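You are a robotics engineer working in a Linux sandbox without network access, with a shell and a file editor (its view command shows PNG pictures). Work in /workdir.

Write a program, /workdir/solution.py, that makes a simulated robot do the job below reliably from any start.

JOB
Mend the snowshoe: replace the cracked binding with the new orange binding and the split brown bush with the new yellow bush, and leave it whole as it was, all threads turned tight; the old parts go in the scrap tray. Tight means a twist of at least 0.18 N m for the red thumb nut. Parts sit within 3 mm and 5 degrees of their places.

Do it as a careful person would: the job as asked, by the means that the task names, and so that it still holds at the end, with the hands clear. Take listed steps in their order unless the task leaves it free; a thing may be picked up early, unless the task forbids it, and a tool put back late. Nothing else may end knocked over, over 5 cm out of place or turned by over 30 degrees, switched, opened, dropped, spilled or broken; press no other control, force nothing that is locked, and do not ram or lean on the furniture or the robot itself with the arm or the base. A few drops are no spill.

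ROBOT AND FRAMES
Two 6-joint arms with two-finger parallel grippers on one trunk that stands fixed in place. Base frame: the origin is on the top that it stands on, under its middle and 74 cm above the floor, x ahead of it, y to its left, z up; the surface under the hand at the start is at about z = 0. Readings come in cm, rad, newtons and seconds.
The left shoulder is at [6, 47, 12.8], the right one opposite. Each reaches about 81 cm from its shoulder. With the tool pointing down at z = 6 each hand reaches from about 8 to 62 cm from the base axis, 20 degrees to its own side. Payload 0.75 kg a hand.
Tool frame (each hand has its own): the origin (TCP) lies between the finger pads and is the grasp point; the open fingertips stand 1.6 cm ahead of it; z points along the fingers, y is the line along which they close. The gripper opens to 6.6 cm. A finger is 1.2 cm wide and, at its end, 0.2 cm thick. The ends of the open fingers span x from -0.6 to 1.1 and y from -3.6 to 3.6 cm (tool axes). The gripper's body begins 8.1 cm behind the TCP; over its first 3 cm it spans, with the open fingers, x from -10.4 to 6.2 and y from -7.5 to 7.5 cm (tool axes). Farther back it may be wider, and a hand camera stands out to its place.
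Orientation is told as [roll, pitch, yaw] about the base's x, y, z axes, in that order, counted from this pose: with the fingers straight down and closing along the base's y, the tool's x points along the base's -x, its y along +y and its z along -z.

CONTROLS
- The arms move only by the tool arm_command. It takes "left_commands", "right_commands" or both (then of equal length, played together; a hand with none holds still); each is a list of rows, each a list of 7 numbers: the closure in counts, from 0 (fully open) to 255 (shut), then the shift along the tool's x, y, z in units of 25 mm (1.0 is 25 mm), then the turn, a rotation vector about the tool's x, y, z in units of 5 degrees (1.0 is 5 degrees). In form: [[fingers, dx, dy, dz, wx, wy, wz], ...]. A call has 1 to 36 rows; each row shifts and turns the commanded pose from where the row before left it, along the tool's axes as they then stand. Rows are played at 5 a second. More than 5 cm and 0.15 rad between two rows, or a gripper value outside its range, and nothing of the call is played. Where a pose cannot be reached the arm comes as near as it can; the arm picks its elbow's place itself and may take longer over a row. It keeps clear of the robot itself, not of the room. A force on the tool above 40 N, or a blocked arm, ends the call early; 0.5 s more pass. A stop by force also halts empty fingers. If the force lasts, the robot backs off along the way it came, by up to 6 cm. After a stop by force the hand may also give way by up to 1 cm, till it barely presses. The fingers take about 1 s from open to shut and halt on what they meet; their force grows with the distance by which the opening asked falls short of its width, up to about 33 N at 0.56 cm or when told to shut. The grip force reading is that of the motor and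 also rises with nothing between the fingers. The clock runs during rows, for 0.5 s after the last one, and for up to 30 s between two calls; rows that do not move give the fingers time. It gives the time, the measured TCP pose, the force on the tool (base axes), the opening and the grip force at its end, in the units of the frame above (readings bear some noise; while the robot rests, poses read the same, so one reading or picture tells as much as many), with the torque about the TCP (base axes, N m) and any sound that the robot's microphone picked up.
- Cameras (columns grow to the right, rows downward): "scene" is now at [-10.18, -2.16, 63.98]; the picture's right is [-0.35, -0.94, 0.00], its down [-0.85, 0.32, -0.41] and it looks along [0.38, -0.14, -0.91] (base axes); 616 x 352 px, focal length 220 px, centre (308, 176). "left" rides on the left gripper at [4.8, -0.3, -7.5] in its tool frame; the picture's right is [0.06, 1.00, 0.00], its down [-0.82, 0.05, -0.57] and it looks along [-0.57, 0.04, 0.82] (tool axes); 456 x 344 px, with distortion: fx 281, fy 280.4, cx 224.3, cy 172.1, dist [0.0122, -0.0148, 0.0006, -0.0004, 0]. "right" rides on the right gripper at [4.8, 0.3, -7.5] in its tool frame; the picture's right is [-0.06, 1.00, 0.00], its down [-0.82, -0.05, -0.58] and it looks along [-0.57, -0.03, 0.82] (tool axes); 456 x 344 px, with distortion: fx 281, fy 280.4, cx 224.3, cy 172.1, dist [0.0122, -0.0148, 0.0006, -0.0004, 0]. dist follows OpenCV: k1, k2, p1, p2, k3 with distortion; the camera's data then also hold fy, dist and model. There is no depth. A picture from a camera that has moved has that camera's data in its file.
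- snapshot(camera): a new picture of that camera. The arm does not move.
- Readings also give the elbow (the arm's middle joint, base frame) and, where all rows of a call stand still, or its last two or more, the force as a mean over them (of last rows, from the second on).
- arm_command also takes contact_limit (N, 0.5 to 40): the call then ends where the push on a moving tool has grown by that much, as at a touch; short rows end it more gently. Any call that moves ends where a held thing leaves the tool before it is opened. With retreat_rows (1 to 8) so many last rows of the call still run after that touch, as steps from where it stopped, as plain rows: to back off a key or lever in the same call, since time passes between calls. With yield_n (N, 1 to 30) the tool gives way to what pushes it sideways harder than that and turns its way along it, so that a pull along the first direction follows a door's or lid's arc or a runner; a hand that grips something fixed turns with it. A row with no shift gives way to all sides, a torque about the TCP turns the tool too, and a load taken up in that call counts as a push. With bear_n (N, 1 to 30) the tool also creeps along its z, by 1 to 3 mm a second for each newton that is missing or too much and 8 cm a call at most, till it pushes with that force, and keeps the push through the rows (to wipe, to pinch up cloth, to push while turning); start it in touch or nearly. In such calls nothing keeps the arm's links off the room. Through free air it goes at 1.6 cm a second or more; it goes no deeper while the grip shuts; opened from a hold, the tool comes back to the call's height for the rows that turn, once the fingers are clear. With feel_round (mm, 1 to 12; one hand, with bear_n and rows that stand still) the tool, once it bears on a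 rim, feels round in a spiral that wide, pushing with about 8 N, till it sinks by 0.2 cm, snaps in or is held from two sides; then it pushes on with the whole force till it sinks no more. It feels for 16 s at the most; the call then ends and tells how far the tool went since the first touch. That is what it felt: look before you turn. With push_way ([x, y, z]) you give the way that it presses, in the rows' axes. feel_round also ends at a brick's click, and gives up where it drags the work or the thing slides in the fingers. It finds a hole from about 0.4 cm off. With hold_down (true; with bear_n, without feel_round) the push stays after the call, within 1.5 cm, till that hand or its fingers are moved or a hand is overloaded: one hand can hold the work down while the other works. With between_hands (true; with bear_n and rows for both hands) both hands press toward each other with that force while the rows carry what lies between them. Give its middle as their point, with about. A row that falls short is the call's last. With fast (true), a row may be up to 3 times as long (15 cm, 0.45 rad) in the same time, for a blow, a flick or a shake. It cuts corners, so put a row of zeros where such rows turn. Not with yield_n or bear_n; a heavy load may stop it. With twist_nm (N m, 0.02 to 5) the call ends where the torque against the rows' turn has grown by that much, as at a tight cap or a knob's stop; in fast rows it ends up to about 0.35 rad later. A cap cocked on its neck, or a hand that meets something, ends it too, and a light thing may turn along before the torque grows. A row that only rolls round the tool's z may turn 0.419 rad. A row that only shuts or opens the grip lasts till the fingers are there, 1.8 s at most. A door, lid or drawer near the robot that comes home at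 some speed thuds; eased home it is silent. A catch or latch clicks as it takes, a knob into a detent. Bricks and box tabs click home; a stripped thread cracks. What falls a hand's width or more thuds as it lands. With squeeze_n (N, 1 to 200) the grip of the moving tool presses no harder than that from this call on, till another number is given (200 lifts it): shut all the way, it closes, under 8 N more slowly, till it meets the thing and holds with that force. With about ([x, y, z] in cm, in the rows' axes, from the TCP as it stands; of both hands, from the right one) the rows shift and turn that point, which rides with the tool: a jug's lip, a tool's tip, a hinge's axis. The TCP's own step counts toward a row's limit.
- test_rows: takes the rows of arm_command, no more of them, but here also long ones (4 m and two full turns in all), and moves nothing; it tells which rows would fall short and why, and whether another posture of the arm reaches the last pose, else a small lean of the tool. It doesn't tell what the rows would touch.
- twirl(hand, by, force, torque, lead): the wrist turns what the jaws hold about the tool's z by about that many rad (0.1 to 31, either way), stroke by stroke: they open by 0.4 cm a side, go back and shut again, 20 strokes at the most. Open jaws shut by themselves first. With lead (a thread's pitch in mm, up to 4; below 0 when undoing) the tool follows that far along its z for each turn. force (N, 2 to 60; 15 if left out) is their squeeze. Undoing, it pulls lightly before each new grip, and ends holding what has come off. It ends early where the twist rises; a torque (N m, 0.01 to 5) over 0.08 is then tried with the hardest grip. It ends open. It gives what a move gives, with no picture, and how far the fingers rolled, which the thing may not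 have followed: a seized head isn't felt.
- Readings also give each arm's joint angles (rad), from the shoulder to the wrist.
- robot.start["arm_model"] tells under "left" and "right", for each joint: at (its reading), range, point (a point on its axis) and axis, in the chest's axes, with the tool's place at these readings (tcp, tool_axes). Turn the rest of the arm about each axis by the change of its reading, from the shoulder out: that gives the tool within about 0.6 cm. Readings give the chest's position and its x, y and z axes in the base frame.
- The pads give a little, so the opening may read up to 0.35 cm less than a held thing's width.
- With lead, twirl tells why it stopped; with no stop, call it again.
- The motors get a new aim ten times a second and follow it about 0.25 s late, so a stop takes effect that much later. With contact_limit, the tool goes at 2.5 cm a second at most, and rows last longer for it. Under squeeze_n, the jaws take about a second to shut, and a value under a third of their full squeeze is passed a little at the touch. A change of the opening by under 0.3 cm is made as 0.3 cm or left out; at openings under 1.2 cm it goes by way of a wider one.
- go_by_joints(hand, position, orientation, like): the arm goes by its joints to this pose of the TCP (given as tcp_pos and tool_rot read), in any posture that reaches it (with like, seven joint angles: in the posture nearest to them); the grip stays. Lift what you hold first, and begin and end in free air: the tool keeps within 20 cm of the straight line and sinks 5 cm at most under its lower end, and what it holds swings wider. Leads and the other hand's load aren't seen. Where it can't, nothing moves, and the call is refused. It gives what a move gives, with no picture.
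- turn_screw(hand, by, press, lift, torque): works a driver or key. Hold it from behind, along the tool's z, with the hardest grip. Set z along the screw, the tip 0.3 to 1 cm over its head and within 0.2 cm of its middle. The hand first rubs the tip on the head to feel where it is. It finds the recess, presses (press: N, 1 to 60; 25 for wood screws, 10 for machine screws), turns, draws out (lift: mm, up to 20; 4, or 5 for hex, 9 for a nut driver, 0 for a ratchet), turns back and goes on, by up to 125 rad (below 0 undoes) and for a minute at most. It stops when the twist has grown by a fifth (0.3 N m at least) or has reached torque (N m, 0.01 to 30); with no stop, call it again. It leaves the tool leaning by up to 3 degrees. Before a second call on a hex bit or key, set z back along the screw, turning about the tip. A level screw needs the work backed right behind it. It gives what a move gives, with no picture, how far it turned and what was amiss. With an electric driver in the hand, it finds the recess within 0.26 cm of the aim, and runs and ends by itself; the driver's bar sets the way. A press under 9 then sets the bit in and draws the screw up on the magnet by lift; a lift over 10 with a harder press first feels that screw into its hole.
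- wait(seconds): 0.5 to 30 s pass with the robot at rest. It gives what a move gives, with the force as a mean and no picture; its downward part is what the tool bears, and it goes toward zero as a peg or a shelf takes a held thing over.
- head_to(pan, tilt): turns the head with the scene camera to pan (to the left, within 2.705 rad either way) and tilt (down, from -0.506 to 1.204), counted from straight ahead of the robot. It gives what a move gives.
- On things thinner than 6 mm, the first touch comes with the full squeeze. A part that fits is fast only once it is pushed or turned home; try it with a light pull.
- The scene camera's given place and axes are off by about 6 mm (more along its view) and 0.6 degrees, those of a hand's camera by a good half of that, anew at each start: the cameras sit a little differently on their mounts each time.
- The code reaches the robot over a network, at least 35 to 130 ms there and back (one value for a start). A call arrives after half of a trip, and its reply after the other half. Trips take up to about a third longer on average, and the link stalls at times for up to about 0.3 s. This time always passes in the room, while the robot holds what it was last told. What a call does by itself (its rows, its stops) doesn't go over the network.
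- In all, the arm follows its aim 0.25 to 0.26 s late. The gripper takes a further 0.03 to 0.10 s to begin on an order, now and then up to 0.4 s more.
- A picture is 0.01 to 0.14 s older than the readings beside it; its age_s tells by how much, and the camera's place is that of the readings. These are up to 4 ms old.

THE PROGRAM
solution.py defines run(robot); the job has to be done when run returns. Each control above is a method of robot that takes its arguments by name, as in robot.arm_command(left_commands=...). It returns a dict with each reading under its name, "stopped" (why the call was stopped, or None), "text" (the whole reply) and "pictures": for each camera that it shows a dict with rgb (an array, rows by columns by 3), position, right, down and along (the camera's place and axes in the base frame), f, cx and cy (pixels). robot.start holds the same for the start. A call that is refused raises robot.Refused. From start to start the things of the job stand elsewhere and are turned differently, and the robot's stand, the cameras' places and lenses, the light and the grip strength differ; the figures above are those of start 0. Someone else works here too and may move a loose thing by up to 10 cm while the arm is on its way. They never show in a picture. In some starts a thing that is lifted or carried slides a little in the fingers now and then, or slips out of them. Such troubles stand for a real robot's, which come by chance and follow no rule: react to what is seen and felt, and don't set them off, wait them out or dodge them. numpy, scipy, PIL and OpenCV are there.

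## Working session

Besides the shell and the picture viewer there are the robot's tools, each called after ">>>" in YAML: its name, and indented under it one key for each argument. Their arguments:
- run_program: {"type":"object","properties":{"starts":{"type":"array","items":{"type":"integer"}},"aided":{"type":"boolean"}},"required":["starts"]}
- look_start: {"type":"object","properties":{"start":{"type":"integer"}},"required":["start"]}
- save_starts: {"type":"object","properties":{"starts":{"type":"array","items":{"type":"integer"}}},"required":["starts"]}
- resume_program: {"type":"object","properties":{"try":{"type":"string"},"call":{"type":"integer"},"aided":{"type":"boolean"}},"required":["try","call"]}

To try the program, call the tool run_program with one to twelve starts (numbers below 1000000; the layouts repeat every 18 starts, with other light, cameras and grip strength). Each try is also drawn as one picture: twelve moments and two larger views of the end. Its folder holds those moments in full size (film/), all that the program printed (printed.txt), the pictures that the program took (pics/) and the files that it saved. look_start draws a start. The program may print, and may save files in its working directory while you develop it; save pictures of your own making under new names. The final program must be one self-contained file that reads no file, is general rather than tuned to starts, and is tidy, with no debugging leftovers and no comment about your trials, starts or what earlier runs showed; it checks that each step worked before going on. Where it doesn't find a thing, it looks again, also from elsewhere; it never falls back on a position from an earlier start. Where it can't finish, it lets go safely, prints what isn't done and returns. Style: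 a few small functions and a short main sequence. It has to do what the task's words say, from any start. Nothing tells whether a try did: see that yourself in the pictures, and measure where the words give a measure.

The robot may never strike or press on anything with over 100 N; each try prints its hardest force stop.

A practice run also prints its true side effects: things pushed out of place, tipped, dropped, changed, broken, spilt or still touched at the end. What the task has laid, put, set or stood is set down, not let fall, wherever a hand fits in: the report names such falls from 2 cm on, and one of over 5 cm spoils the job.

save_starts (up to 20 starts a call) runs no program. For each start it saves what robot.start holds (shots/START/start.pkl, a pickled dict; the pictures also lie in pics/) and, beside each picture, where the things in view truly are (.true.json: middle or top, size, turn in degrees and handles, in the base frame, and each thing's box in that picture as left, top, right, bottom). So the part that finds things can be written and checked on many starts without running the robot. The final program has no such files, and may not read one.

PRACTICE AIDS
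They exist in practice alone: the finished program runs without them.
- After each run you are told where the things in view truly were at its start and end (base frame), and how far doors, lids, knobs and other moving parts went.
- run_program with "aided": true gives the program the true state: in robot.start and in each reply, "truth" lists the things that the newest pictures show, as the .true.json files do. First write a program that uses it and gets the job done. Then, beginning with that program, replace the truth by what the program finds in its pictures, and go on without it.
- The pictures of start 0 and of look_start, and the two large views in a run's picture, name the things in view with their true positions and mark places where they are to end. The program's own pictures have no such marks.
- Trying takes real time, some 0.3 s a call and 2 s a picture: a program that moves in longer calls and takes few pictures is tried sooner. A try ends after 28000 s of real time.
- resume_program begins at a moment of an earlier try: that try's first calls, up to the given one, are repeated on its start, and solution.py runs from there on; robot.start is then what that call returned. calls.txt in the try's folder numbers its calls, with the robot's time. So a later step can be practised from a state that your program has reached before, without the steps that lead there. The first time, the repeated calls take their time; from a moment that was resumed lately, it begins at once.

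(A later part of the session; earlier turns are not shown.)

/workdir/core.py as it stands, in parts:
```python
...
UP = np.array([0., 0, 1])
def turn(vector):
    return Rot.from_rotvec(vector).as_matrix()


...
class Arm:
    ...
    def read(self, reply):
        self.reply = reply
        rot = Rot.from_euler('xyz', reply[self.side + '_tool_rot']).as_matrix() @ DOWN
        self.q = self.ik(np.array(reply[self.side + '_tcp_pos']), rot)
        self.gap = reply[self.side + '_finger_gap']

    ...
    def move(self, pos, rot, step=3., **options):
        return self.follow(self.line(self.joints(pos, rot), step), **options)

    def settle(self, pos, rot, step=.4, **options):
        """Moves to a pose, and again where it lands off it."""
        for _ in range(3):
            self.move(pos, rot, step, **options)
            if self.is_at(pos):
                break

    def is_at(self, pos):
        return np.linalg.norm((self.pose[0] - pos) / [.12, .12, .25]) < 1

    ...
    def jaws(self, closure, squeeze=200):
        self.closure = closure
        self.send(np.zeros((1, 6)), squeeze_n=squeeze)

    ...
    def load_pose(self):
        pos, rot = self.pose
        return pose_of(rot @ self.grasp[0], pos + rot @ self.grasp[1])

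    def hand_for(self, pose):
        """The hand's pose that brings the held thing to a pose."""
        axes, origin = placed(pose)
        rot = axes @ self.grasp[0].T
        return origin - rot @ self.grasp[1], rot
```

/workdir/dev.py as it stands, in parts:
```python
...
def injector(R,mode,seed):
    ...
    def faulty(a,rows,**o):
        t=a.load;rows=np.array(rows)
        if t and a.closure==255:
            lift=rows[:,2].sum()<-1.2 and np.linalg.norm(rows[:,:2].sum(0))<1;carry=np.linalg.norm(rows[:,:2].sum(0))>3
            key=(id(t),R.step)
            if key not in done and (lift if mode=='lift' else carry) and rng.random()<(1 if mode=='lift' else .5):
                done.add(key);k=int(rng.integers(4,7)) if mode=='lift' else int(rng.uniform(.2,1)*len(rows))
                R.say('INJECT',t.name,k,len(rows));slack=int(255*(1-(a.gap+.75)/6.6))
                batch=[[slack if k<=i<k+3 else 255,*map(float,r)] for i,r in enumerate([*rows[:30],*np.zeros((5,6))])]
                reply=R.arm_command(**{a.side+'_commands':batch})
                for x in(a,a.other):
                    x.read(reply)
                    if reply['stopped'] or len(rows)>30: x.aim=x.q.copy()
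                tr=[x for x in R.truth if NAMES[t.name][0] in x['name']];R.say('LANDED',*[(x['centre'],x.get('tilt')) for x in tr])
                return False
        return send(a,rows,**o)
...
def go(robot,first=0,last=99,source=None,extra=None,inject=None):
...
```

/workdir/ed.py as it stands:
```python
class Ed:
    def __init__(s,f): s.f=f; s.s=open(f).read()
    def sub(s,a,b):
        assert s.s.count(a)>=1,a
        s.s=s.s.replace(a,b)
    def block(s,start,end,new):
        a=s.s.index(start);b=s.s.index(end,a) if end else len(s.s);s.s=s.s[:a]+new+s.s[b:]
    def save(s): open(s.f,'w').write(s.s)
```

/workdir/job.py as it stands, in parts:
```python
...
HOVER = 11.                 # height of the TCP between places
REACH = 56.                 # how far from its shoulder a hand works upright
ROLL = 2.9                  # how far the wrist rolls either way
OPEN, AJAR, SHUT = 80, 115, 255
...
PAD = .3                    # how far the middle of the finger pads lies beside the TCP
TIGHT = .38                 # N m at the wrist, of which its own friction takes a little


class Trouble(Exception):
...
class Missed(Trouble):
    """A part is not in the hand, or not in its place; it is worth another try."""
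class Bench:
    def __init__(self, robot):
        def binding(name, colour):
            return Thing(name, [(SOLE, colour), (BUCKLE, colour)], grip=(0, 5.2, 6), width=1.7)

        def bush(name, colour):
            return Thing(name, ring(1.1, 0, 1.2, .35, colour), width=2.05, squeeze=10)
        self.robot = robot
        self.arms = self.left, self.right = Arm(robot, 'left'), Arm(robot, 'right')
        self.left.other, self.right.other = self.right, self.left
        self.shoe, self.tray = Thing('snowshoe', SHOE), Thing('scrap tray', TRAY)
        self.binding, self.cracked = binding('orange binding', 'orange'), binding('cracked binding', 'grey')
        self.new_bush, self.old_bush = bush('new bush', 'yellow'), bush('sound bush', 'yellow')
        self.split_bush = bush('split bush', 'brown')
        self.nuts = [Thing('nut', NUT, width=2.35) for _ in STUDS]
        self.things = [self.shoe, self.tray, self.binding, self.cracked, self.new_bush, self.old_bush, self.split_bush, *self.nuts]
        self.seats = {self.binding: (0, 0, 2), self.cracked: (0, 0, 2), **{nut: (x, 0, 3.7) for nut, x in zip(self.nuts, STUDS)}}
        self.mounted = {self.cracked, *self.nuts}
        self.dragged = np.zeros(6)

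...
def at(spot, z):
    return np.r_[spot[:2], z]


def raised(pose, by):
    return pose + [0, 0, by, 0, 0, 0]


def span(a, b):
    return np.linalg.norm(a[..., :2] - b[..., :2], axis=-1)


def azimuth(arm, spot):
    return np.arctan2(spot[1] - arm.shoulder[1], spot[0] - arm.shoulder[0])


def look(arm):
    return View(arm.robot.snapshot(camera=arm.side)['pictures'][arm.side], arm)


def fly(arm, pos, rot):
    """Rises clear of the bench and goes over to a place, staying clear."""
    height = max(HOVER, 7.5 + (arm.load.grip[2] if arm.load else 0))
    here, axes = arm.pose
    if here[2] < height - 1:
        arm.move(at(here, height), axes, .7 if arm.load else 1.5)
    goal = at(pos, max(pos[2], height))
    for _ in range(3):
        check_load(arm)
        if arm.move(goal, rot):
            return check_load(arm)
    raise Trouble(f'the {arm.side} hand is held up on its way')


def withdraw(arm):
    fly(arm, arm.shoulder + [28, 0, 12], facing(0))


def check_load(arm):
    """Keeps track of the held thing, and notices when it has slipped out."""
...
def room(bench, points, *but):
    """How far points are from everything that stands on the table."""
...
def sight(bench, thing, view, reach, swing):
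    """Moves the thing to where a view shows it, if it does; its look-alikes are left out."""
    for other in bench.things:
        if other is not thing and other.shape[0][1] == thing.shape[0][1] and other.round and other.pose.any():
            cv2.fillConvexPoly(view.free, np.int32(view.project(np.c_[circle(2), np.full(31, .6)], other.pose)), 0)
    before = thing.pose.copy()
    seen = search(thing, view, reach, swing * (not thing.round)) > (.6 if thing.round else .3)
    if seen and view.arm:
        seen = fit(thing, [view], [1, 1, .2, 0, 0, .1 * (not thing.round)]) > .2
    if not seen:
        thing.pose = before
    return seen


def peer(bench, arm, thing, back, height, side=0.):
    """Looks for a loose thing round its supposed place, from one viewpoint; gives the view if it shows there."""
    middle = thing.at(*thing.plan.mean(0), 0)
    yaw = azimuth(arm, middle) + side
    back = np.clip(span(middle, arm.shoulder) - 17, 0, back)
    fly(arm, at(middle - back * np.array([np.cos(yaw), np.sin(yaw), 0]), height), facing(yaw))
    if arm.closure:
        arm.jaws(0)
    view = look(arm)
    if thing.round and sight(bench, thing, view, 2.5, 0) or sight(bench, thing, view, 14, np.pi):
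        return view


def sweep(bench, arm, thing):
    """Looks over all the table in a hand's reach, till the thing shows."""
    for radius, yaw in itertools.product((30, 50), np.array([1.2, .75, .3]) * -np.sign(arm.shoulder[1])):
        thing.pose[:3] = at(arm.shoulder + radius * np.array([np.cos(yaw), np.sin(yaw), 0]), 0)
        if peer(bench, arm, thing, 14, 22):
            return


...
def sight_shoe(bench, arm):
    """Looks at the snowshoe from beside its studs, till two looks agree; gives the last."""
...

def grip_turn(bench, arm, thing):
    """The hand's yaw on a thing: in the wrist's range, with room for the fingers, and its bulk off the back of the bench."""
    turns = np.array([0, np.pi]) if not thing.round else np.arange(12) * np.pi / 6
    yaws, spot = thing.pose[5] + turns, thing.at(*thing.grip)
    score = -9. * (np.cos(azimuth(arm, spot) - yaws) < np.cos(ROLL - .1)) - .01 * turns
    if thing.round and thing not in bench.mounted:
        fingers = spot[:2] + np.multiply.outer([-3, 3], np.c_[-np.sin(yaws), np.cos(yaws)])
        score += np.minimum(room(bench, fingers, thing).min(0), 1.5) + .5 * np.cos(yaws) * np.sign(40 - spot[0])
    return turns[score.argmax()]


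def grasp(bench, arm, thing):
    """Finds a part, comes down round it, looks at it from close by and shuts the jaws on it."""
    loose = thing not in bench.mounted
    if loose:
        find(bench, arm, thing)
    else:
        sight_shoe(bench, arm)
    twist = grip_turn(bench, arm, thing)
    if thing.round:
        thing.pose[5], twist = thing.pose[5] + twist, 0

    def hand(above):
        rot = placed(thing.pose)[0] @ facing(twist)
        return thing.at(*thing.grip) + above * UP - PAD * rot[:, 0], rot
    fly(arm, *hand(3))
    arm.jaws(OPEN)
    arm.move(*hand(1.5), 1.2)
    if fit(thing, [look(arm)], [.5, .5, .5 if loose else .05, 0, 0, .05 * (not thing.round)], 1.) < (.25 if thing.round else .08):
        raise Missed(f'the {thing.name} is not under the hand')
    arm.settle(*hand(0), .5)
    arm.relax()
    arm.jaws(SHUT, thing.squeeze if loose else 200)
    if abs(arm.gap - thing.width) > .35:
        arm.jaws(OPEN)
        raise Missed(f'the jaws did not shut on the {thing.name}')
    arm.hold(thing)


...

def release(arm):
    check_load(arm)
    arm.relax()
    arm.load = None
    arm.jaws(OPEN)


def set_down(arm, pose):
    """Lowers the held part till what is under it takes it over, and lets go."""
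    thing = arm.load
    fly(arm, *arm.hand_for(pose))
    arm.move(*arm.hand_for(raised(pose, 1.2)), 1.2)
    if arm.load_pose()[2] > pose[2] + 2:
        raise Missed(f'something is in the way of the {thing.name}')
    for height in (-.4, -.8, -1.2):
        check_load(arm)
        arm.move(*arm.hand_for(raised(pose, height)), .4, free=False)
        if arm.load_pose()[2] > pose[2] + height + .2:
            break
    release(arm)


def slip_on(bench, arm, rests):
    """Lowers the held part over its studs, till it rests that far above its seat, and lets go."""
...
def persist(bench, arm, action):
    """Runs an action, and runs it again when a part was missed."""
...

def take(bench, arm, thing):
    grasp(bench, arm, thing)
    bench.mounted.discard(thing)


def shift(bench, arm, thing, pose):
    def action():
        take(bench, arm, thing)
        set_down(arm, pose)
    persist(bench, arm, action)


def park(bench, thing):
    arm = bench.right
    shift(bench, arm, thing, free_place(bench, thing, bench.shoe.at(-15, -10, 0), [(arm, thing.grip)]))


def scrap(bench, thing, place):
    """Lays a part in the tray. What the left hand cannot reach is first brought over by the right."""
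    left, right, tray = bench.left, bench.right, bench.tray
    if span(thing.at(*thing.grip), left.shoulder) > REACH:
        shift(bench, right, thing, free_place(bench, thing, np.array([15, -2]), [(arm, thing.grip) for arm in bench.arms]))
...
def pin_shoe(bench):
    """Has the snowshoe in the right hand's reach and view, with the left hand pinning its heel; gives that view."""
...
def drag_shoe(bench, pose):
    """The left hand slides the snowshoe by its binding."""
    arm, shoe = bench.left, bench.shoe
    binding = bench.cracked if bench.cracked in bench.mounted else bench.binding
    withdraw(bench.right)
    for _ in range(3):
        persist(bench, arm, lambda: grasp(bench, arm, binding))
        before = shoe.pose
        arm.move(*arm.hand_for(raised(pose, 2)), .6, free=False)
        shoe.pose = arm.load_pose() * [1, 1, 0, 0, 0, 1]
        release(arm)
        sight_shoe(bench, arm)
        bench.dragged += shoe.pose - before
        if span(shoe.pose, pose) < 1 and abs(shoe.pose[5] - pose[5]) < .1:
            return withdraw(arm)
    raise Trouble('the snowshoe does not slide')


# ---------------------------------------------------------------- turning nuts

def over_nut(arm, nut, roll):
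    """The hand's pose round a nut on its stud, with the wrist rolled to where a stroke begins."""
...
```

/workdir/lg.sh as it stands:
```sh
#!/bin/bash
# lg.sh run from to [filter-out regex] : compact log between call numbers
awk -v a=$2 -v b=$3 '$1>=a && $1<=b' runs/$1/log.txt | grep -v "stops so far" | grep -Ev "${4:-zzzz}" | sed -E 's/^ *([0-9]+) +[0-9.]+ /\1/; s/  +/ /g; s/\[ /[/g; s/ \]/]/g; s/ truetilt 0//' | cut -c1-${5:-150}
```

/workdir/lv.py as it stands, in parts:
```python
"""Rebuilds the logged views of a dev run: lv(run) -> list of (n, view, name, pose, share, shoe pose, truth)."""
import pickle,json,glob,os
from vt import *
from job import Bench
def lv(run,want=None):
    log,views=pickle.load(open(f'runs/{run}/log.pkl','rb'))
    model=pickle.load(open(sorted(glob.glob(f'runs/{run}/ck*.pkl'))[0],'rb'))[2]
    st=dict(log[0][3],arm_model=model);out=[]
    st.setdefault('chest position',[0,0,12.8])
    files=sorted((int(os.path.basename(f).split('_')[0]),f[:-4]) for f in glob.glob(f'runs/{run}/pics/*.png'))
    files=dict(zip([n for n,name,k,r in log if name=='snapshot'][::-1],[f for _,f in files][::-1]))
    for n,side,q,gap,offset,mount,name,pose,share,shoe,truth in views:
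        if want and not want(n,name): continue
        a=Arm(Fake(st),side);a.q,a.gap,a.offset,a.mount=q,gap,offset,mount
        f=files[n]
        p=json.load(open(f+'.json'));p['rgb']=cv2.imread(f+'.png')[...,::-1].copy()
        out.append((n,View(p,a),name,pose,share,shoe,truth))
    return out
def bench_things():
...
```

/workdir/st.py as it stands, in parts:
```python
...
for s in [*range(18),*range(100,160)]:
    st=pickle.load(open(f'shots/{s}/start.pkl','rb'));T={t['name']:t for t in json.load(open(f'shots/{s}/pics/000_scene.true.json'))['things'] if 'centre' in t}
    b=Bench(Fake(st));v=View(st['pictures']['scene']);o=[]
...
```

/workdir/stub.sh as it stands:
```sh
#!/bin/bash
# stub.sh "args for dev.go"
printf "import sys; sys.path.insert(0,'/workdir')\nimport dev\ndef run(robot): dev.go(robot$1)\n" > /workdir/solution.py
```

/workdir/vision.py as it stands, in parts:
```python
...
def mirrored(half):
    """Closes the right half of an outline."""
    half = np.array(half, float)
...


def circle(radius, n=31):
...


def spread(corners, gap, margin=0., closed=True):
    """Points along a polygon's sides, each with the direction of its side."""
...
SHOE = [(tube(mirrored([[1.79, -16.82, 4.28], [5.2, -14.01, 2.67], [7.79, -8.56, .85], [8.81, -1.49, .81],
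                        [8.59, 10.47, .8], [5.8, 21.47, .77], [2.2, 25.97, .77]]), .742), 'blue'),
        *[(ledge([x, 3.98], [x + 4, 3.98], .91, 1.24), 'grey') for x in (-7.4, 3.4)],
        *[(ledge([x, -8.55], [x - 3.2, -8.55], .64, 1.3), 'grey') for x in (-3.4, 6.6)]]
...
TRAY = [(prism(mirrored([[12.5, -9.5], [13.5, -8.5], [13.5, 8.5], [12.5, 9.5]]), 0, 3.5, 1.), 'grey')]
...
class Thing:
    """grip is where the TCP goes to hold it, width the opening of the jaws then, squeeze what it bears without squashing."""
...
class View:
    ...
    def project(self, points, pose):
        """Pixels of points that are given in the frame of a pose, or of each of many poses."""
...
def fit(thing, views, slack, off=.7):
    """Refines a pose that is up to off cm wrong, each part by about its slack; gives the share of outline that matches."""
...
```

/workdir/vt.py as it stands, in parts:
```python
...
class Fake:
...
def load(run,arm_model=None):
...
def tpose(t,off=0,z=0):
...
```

```bash
cd /workdir && python3 events.py 02 2>&1 | grep -v "moved blue snowshoe.*l\[[^]]*\]->\[[^]]*\]$" | grep -v 028_start112 | awk '{split($1,a,"start"); print a[2]%18, $0}' | sort -n | cut -c1-120 | sed 's/arm_command //; s/  */ /g' | awk '{k=$2 $5; if (c[k]++<2) print}'; grep -l "slipped out" runs/02[1-4]*/log.txt
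```

```text
0 022_start0 280 551.1 slide cracked binding [-0.6 -1.9 -2.7] [-0.5 -1.9 -3.3] 3 2
1 021_start1 326 667.1 moved new yellow bush [ 46.2 -18.1 0.6] [1.8 9.8 0. ] yaw -11.0 -11.0 tilt 0 r[-0.2
2 022_start2 317 607.1 moved new yellow bush [ 22.4 -24.6 0.6] [0.5 8.4 0. ] yaw -171.0 175.0 tilt 0 r[ 0.
4 021_start4 296 564.5 slide new yellow bush [-0. 0.6 -1.2] [ 0.4 0.3 -1.2] 0 1
4 021_start4 443 810.3 slide red thumb nut [-0.4 0.7 -1. ] [ 0.1 0.5 -1.1] 0 1
5 022_start5 471 860.5 moved red thumb nut [ 22.4 -25.6 0.8] [5.4 1.5 0. ] yaw 41.0 40.0 tilt 0 r[-0.1 0.
5 028_start131 666 1201.0 moved red thumb nut [ 15.8 -19.2 0.8] [ 8. -5.5 0. ] yaw -157.0 -151.0 tilt 0 
7 022_start7 379 725.2 moved blue snowshoe [36.7 -1.6 2.5] [-0.1 -0.8 0. ] yaw -92.0 -92.0 tilt 0 l[ 0.8 1
8 022_start8 177 354.4 slide red thumb nut [-2.3 0.5 -0.5] [-1.9 0.6 -0.6] 0 1
8 022_start8 323 631.2 slide new yellow bush [-2. 0.5 -0.8] [-1.6 0.6 -1. ] 0 0
8 023_start8 364 679.8 slide yellow bush [-1. 0.8 -1.1] [-1.4 1. -1. ] 0 0
8 023_start8 392 721.4 slide red thumb nut [-1.3 0.6 -0.7] [-1.7 0.8 -0.6] 0 0
9 022_start9 261 539.0 slide cracked binding [-0.3 -1.4 -2.9] [-0.4 -1.4 -3.6] 0 1
9 022_start9 326 671.8 moved new yellow bush [ 17.4 -23.7 0.6] [-7.7 6.1 0. ] yaw -115.0 -125.0 tilt 0 r
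10 022_start10 302 610.3 moved cracked binding [35.7 43.2 3.3] [ 1.4 -0.1 -0.1] yaw 177.0 177.0 tilt 1 l[ 1
10 022_start10 303 612.3 moved cracked binding [37.1 43.1 3.2] [ 1.2 -0.1 4.2] yaw 177.0 177.0 tilt 27 l[ 
12 023_start12 599 1078.5 moved blue snowshoe [ 37.9 -10.2 2.5] [ 0.7 -0.3 0. ] yaw -88.0 -87.0 tilt 0 l[
runs/023_start16/log.txt
```

```bash
cd /workdir && cat > t8.py <<'E'
from lv import *
import sys
T=bench_things();ims=[]
L=lv('028_start137',lambda n,name:369<n<385 and name=='snowshoe')
for n,v,name,pose,share,shoe,truth in L[:1]:
    t=T[name];t.pose=pose;k=2
    im=cv2.resize(v.picture['rgb'][...,::-1],None,fx=k,fy=k,interpolation=cv2.INTER_CUBIC).copy()
    for z,c in((2.0,(0,0,255)),):
        P=np.array([[x,y,z] for x in np.arange(-8,8.1,1) for y in(-1,0,1)])
        for u in v.project(P,pose):cv2.circle(im,tuple(np.int32((u+.5)*k)),1,c,-1)
    ims.append(cv2.rotate(im,cv2.ROTATE_180))
cv2.imwrite('tmp.png',np.hstack(ims))
E
python3 t8.py
```

```text
(no output)
```

View /workdir/tmp.png

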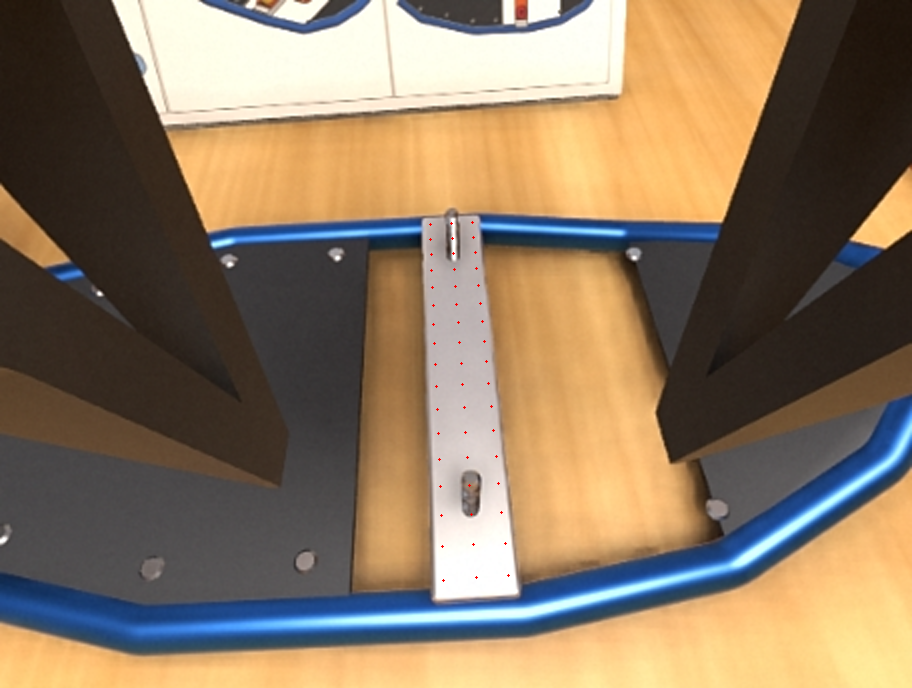

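```bash
cd /workdir && python3 - <<'E'
from ed import Ed
e=Ed('job.py')
e.block('def fly(arm, pos, rot):','def withdraw','''def fly(arm, pos, rot):
    """Rises clear of the bench and goes over to a place, staying clear."""
    height = max(HOVER, 7.5 + (arm.load.grip[2] if arm.load else 0))
    for _ in range(4):
        here, axes = arm.pose
        clear = here[2] > height - 1 or arm.move(at(here, height), axes, .7 if arm.load else 1.5)
        check_load(arm)
        if clear and arm.move(at(pos, max(pos[2], height)), rot):
            return check_load(arm)
    raise Trouble(f'the {arm.side} hand is held up on its way')


''')
e.sub('''        seen = fit(thing, [view], [1, 1, .2, 0, 0, .1 * (not thing.round)]) > .2
''','''        on_something = thing.round and room(bench, thing.pose[:2], thing) < 1
        seen = fit(thing, [view], [1, 1, 1 if on_something else .2, 0, 0, .1 * (not thing.round)]) > .2
''')
e.sub('def peer(bench, arm, thing, back, height, side=0.):','def peer(bench, arm, thing, back, height, side=0., swing=1.):')
e.sub('sight(bench, thing, view, 14, np.pi):\n        return view','sight(bench, thing, view, 14, swing):\n        return view')
e.sub('peer(bench, arm, thing, 14, 22):','peer(bench, arm, thing, 14, 22, swing=np.pi):')
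e.block('def grip_turn(bench, arm, thing):','def grasp','''def grip_turn(bench, arm, thing):
    """The hand's turn on a thing: in the wrist's range, with room for its fingers, and its body clear of robot and wall."""
    turns = np.arange(12) * np.pi / 6 if thing.round else np.array([0, np.pi])
    yaws, spot = thing.pose[5] + turns, thing.at(*thing.grip)
    body, tips = (spot[:2] + part @ turn(np.outer(-yaws, UP))[:, :2, :2] for part in (BODY, np.array([[0, 3], [0, -3]])))
    score = (.1 if thing.round else .6) * np.cos(turns) - 99 * (np.cos(azimuth(arm, spot) - yaws) < np.cos(ROLL - .1))
    score += np.minimum(span(body, arm.shoulder).min(1), 10) + np.minimum(span(body, 0 * UP).min(1), 6)
    if thing.round and thing not in bench.mounted:
        score += np.minimum(room(bench, tips, thing).min(1), 1.5) - .2 * np.maximum(body[..., 0].max(1), 50)
    return turns[score.argmax()]


''')
e.sub("    loose = thing not in bench.mounted\n","    loose = thing not in {bench.shoe, *bench.mounted}\n")
e.sub('''        arm.jaws(OPEN)
        raise Missed(f'the jaws did not shut on the {thing.name}')''','''        arm.jaws(OPEN)
        thing.pose[5] += np.pi / 2 * thing.round
        raise Missed(f'the jaws did not shut on the {thing.name}')''')
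e.sub("Thing('snowshoe', SHOE), Thing('scrap tray', TRAY)","Thing('snowshoe', SHOE, grip=(0, 0, 2.6), width=2.45), Thing('scrap tray', TRAY)")
e.sub('''"""The left hand slides the snowshoe by its binding."""''','''"""The left hand slides the snowshoe by its binding, or else by its bare crossbar."""''')
e.sub("    binding = bench.cracked if bench.cracked in bench.mounted else bench.binding\n","    handle = next((part for part in (bench.cracked, bench.binding) if part in bench.mounted), shoe)\n")
e.sub("grasp(bench, arm, binding))\n        before = shoe.pose\n        arm.move(*arm.hand_for(raised(pose, 2)), .6, free=False)\n        shoe.pose = arm.load_pose() * [1, 1, 0, 0, 0, 1]\n        release(arm)\n",
      "grasp(bench, arm, handle))\n        before = shoe.pose\n        arm.move(*arm.hand_for(raised(pose, handle.pose[2])), .6, free=False)\n        release(arm)\n        shoe.pose = handle.pose * [1, 1, 0, 0, 0, 1]\n")
e.sub("TIGHT = .38 ","BODY = spread(mirrored([[10.4, -7.5], [10.4, 7.5]]), 2.)[0]\nTIGHT = .38 ")
e.sub("BODY = spread(mirrored([[10.4, -7.5], [10.4, 7.5]]), 2.)[0]\nTIGHT = .38                 # N m at the wrist, of which its own friction takes a little\n",
      "TIGHT = .38                 # N m at the wrist, of which its own friction takes a little\nBODY = spread(mirrored([[8.3, -7.5], [8.3, 7.5]]), 1.)[0] + [2.1, 0]   # the gripper's body, from above\n")
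e.save()
e=Ed('core.py')
e.sub('''        """Moves to a pose, and again where it lands off it."""''','''        """Moves to a pose, and again where it lands a little off it."""''')
e.sub("            if self.is_at(pos):\n                break","            if self.is_at(pos) or self.pose[0][2] > pos[2] + .8:\n                break")
e.save()
E
cat > t9.py <<'E'
from lv import *
import job
b=Bench(Fake(pickle.load(open('shots/0/start.pkl','rb'))))
b.shoe.pose=np.array([37,-14.5,0,0,0,0.])
for p in ([18.3,-35.4],[15,-36],[20,-20],[46.2,-18.1],[48,-5],[10,-10],[24.5,-14],[50,-15]):
    b.new_bush.pose=np.r_[p,0,0,0,0.];t=job.grip_turn(b,b.right,b.new_bush);print(p,round(np.degrees(t)),'q5',round((job.azimuth(b.right,b.new_bush.pose)-t+np.pi)%(2*np.pi)-np.pi,2))
for s in range(18):
    T={t['name']:t for t in json.load(open(f'shots/{s}/pics/000_scene.true.json'))['things'] if 'centre' in t}
    b.binding.pose=tpose(T['orange binding'],3.5);sh=tpose(T['blue snowshoe'],4.6);g=b.binding.at(*b.binding.grip)
    nb=np.array(T['new yellow bush']['centre'])
    print(s,'shoe',sh[:2],'stud %.1f grip %.1f'%(job.span(sh+[5.8,0,0,0,0,0],b.right.shoulder),job.span(sh+[0,5.2,0,0,0,0],b.right.shoulder)),'| binding %.0f'%job.span(g,b.right.shoulder),round(np.degrees(job.grip_turn(b,b.right,b.binding))),'| bush',nb[:2],'%.0f'%job.span(nb,b.right.shoulder),'| tray',T['scrap tray']['centre'][:2],T['scrap tray']['yaw'])
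E
python3 t9.py
```

```text
[18.3, -35.4] 30 q5 0.23
[15, -36] 60 q5 -0.16
[20, -20] 0 q5 1.09
[46.2, -18.1] 180 q5 -2.52
[48, -5] 180 q5 -2.36
[10, -10] 30 q5 0.94
[24.5, -14] 0 q5 1.06
[50, -15] 180 q5 -2.51
0 shoe [37.  -9.5] stud 52.5 grip 52.8 | binding 24 0 | bush [ 20.3 -21.4] 29 | tray [46.1, 32.9] -98.0Traceback (most recent call last):
  File "/workdir/t9.py", line 9, in <module>
    b.binding.pose=tpose(T['orange binding'],3.5);sh=tpose(T['blue snowshoe'],4.6);g=b.binding.at(*b.binding.grip)
                                                           ~^^^^^^^^^^^^^^^^^
KeyError: 'blue snowshoe'
```

```bash
cd /workdir && python3 - <<'E'
from ed import Ed
e=Ed('job.py')
e.sub("def release(arm):\n    check_load(arm)\n","def release(arm):\n")
e.sub('''        check_load(arm)
        arm.move(*arm.hand_for(raised(pose, height)), .4, free=False)
        if arm.load_pose()[2] > pose[2] + height + .2:
''','''        arm.move(*arm.hand_for(raised(pose, height)), .4, free=False)
        check_load(arm)
        if thing.pose[2] > pose[2] + height + .2:
''')
e.sub('''    if arm.load_pose()[2] > pose[2] + 2:
''','''    check_load(arm)
    if thing.pose[2] > pose[2] + 2:
''')
e.block("    withdraw(bench.right)\n    for _ in range(3):\n        persist(bench, arm, lambda: grasp(bench, arm, handle))","\n\n# ---------------------------------------------------------------- turning",'''
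    def action():
        grasp(bench, arm, handle)
        before = shoe.pose
        arm.move(*arm.hand_for(raised(pose, handle.pose[2])), .6, free=False)
        shoe.pose = arm.load_pose() * [1, 1, 0, 0, 0, 1]
        release(arm)
        sight_shoe(bench, arm)
        bench.dragged += shoe.pose - before
        if span(shoe.pose, pose) > 1 or abs(shoe.pose[5] - pose[5]) > .1:
            raise Missed('the snowshoe has not come along')
    withdraw(bench.right)
    persist(bench, arm, action)
    withdraw(arm)
''')
e.save()
E
sed -i "s/for s in range(18):/for s in range(108,126):/; s/    T={t\['name'\]:t for t in json.load(open(f'shots\/{s}\/pics\/000_scene.true.json'))\['things'\] if 'centre' in t}/    T={t['name']:t for k in (s%18,s,s+18) for c in ('scene','left','right') for t in json.load(open(f'shots\/{k}\/pics\/000_{c}.true.json'))['things'] if 'centre' in t}/; s/print(s,'shoe'/print(s%18,'shoe'/" t9.py; python3 t9.py | tail -18
```

```text
0 shoe [37.  -9.5] stud 52.5 grip 52.8 | binding 24 0 | bush [ 20.3 -21.4] 29 | tray [46.1, 32.9] -98.0
1 shoe [ 32.  -19.5] stud 42.0 grip 41.8 | binding 30 0 | bush [ 46.2 -18.1] 50 | tray [33.6, 22.8] -100.0
2 shoe [ 37.  -19.5] stud 45.9 grip 45.1 | binding 22 0 | bush [ 22.4 -24.6] 28 | tray [31.0, 22.2] -83.0
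3 shoe [32.   5.5] stud 61.4 grip 63.3 | binding 20 0 | bush [44.9 -3.6] 58 | tray [44.5, 47.5] -92.0
4 shoe [32.  -4.5] stud 53.1 grip 54.3 | binding 33 0 | bush [ 15.1 -24.5] 24 | tray [32.6, 40.2] -104.0
5 shoe [37.  -9.5] stud 52.5 grip 52.8 | binding 23 0 | bush [20.1 -9.9] 40 | tray [36.1, 32.3] -82.0
6 shoe [ 37.  -19.5] stud 45.9 grip 45.1 | binding 34 0 | bush [ 11.  -30.5] 17 | tray [33.6, 22.6] -94.0
7 shoe [37.   0.5] stud 60.1 grip 61.1 | binding 35 0 | bush [ 14.4 -13.7] 34 | tray [33.2, 39.0] -89.0
8 shoe [ 32.  -14.5] stud 45.5 grip 45.8 | binding 22 0 | bush [ 13.8 -14.8] 33 | tray [31.8, 30.1] -97.0
9 shoe [ 32.  -14.5] stud 45.5 grip 45.8 | binding 27 0 | bush [ 17.4 -23.7] 26 | tray [35.1, 28.9] -88.0
10 shoe [37.   0.5] stud 60.1 grip 61.1 | binding 24 0 | bush [ 16.4 -11.8] 37 | tray [35.6, 43.1] -94.0
11 shoe [ 37.  -14.5] stud 49.1 grip 48.8 | binding 45 0 | bush [ 21.3 -20.2] 31 | tray [37.4, 26.4] -87.0
12 shoe [ 37.  -14.5] stud 49.1 grip 48.8 | binding 50 0 | bush [ 23.5 -12.6] 39 | tray [34.5, 27.8] -87.0
13 shoe [ 37.  -14.5] stud 49.1 grip 48.8 | binding 46 0 | bush [ 18.3 -35. ] 17 | tray [42.2, 29.0] -71.0
14 shoe [37.   0.5] stud 60.1 grip 61.1 | binding 23 0 | bush [19.4 -2.8] 46 | tray [39.3, 44.1] -102.0
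15 shoe [37.  -9.5] stud 52.5 grip 52.8 | binding 31 0 | bush [ 14.5 -18.9] 29 | tray [31.6, 29.8] -90.0
16 shoe [ 37.  -14.5] stud 49.1 grip 48.8 | binding 28 0 | bush [ 19.2 -35.4] 18 | tray [24.5, 26.0] -89.0
17 shoe [ 32.  -19.5] stud 42.0 grip 41.8 | binding 39 0 | bush [ 10.8 -19.3] 28 | tray [35.6, 24.4] -81.0
```

```bash
cd /workdir && python3 - <<'E'
from ed import Ed
e=Ed('job.py')
e.sub('''"""The left hand slides the snowshoe by its binding, or else by its bare crossbar."""
    arm, shoe = bench.left, bench.shoe
''','''"""The nearer hand slides the snowshoe by its binding, or else by its bare crossbar."""
    shoe = bench.shoe
''')
e.sub("if part in bench.mounted), shoe)\n","if part in bench.mounted), shoe)\n    ends = shoe.at(*handle.grip) + np.outer([0, 1], (pose - shoe.pose)[:3])\n    arm = min(bench.arms, key=lambda arm: span(ends, arm.shoulder).max())\n")
e.sub("    withdraw(bench.right)\n    persist(bench, arm, action)\n","    withdraw(arm.other)\n    persist(bench, arm, action)\n")
e.sub('''        take(bench, arm, thing)
        slip_on(''','''        take(bench, arm, thing)
        if arm.pose[1][2, 2] > -.997:
            raise Missed(f'the {thing.name} was only reached at a slant')
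        slip_on(''')
e.sub('''    score = (.1 if thing.round else .6) * np.cos(turns) - 99 * (np.cos(azimuth(arm, spot) - yaws) < np.cos(ROLL - .1))
''','''    rolls = azimuth(arm, spot) - yaws
    score = (.1 if thing.round else .6) * np.cos(turns) - 99 * (np.cos(rolls) < np.cos(ROLL - .1))
    score -= max(span(spot, arm.shoulder) - REACH - 2.5, 0) * abs(np.sin(rolls))
''')
e.save()
E
cat > solution.py <<'E'
import sys; sys.path.insert(0,'/workdir')
import dev, job, numpy as np
def extra(b,R):
    job.drag_shoe(b,b.shoe.pose+[-1,-3,0,0,0,.05]); job.drag_shoe(b,b.shoe.pose+[0,6,0,0,0,-.05]); job.pin_shoe(b)
def run(robot): dev.go(robot,first=4,last=4,source='028_start136',extra=extra)
E
```

```text
(no output)
```

>>> resume_program:
  try: "028_start136"
  call: 385
  aided: true

```text
start 136: the program ran to its end; ended at 803 s after 35 calls; force stops 0; side effects: snowshoe was pushed out of place; picture: runs/029_start136/film.png
truly, at the start (base frame, cm): orange binding middle [23.2, -31.9, 2.7], turned -169.0 degrees; yellow bush middle [42.8, 0.5, 3.1], turned -90.0 degrees; new yellow bush middle [16.4, -11.8, 0.6], turned -88.0 degrees; red thumb nut middle [42.8, 0.5, 4.4], turned -90.0 degrees; red thumb nut middle [31.2, 0.5, 4.4], turned -90.0 degrees; cracked binding middle [37.0, 4.0, 4.7], turned -90.0 degrees; split brown bush middle [31.2, 0.5, 3.1], turned -90.0 degrees; scrap tray top [35.6, 43.1, 0.4], turned -94.0 degrees; blue snowshoe middle [37.0, 5.1, 2.5], turned -90.0 degrees; snowshoe leaflet middle [65.7, 0.4, 13.3], turned -100.0 degrees; scrap tray middle [35.6, 43.1, 1.8], turned -94.0 degrees
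truly, at the end (base frame, cm): orange binding middle [23.2, -31.9, 2.7], turned -169.0 degrees; yellow bush middle [23.3, -9.6, 0.6], turned 92.0 degrees; new yellow bush middle [16.4, -11.8, 0.6], turned -88.0 degrees; red thumb nut middle [26.5, -21.2, 0.8], turned -146.0 degrees; red thumb nut middle [22.7, -15.5, 0.8], turned 28.0 degrees; cracked binding middle [35.9, 43.4, 3.1], turned 176.0 degrees; split brown bush middle [40.9, 37.1, 1.0], turned 174.0 degrees; scrap tray top [35.7, 43.1, 0.4], turned -94.0 degrees; blue snowshoe middle [37.9, -0.8, 2.5], turned -89.0 degrees; scrap tray middle [35.7, 43.1, 1.8], turned -94.0 degrees; snowshoe leaflet middle [65.7, 0.4, 13.3], turned -100.0 degrees
Trying again: the snowshoe is not under the hand.
Trying again: the snowshoe is not under the hand.
Trying again: the snowshoe is not under the hand.
FAILED 420 802.7 Missed('the snowshoe is not under the hand')
```

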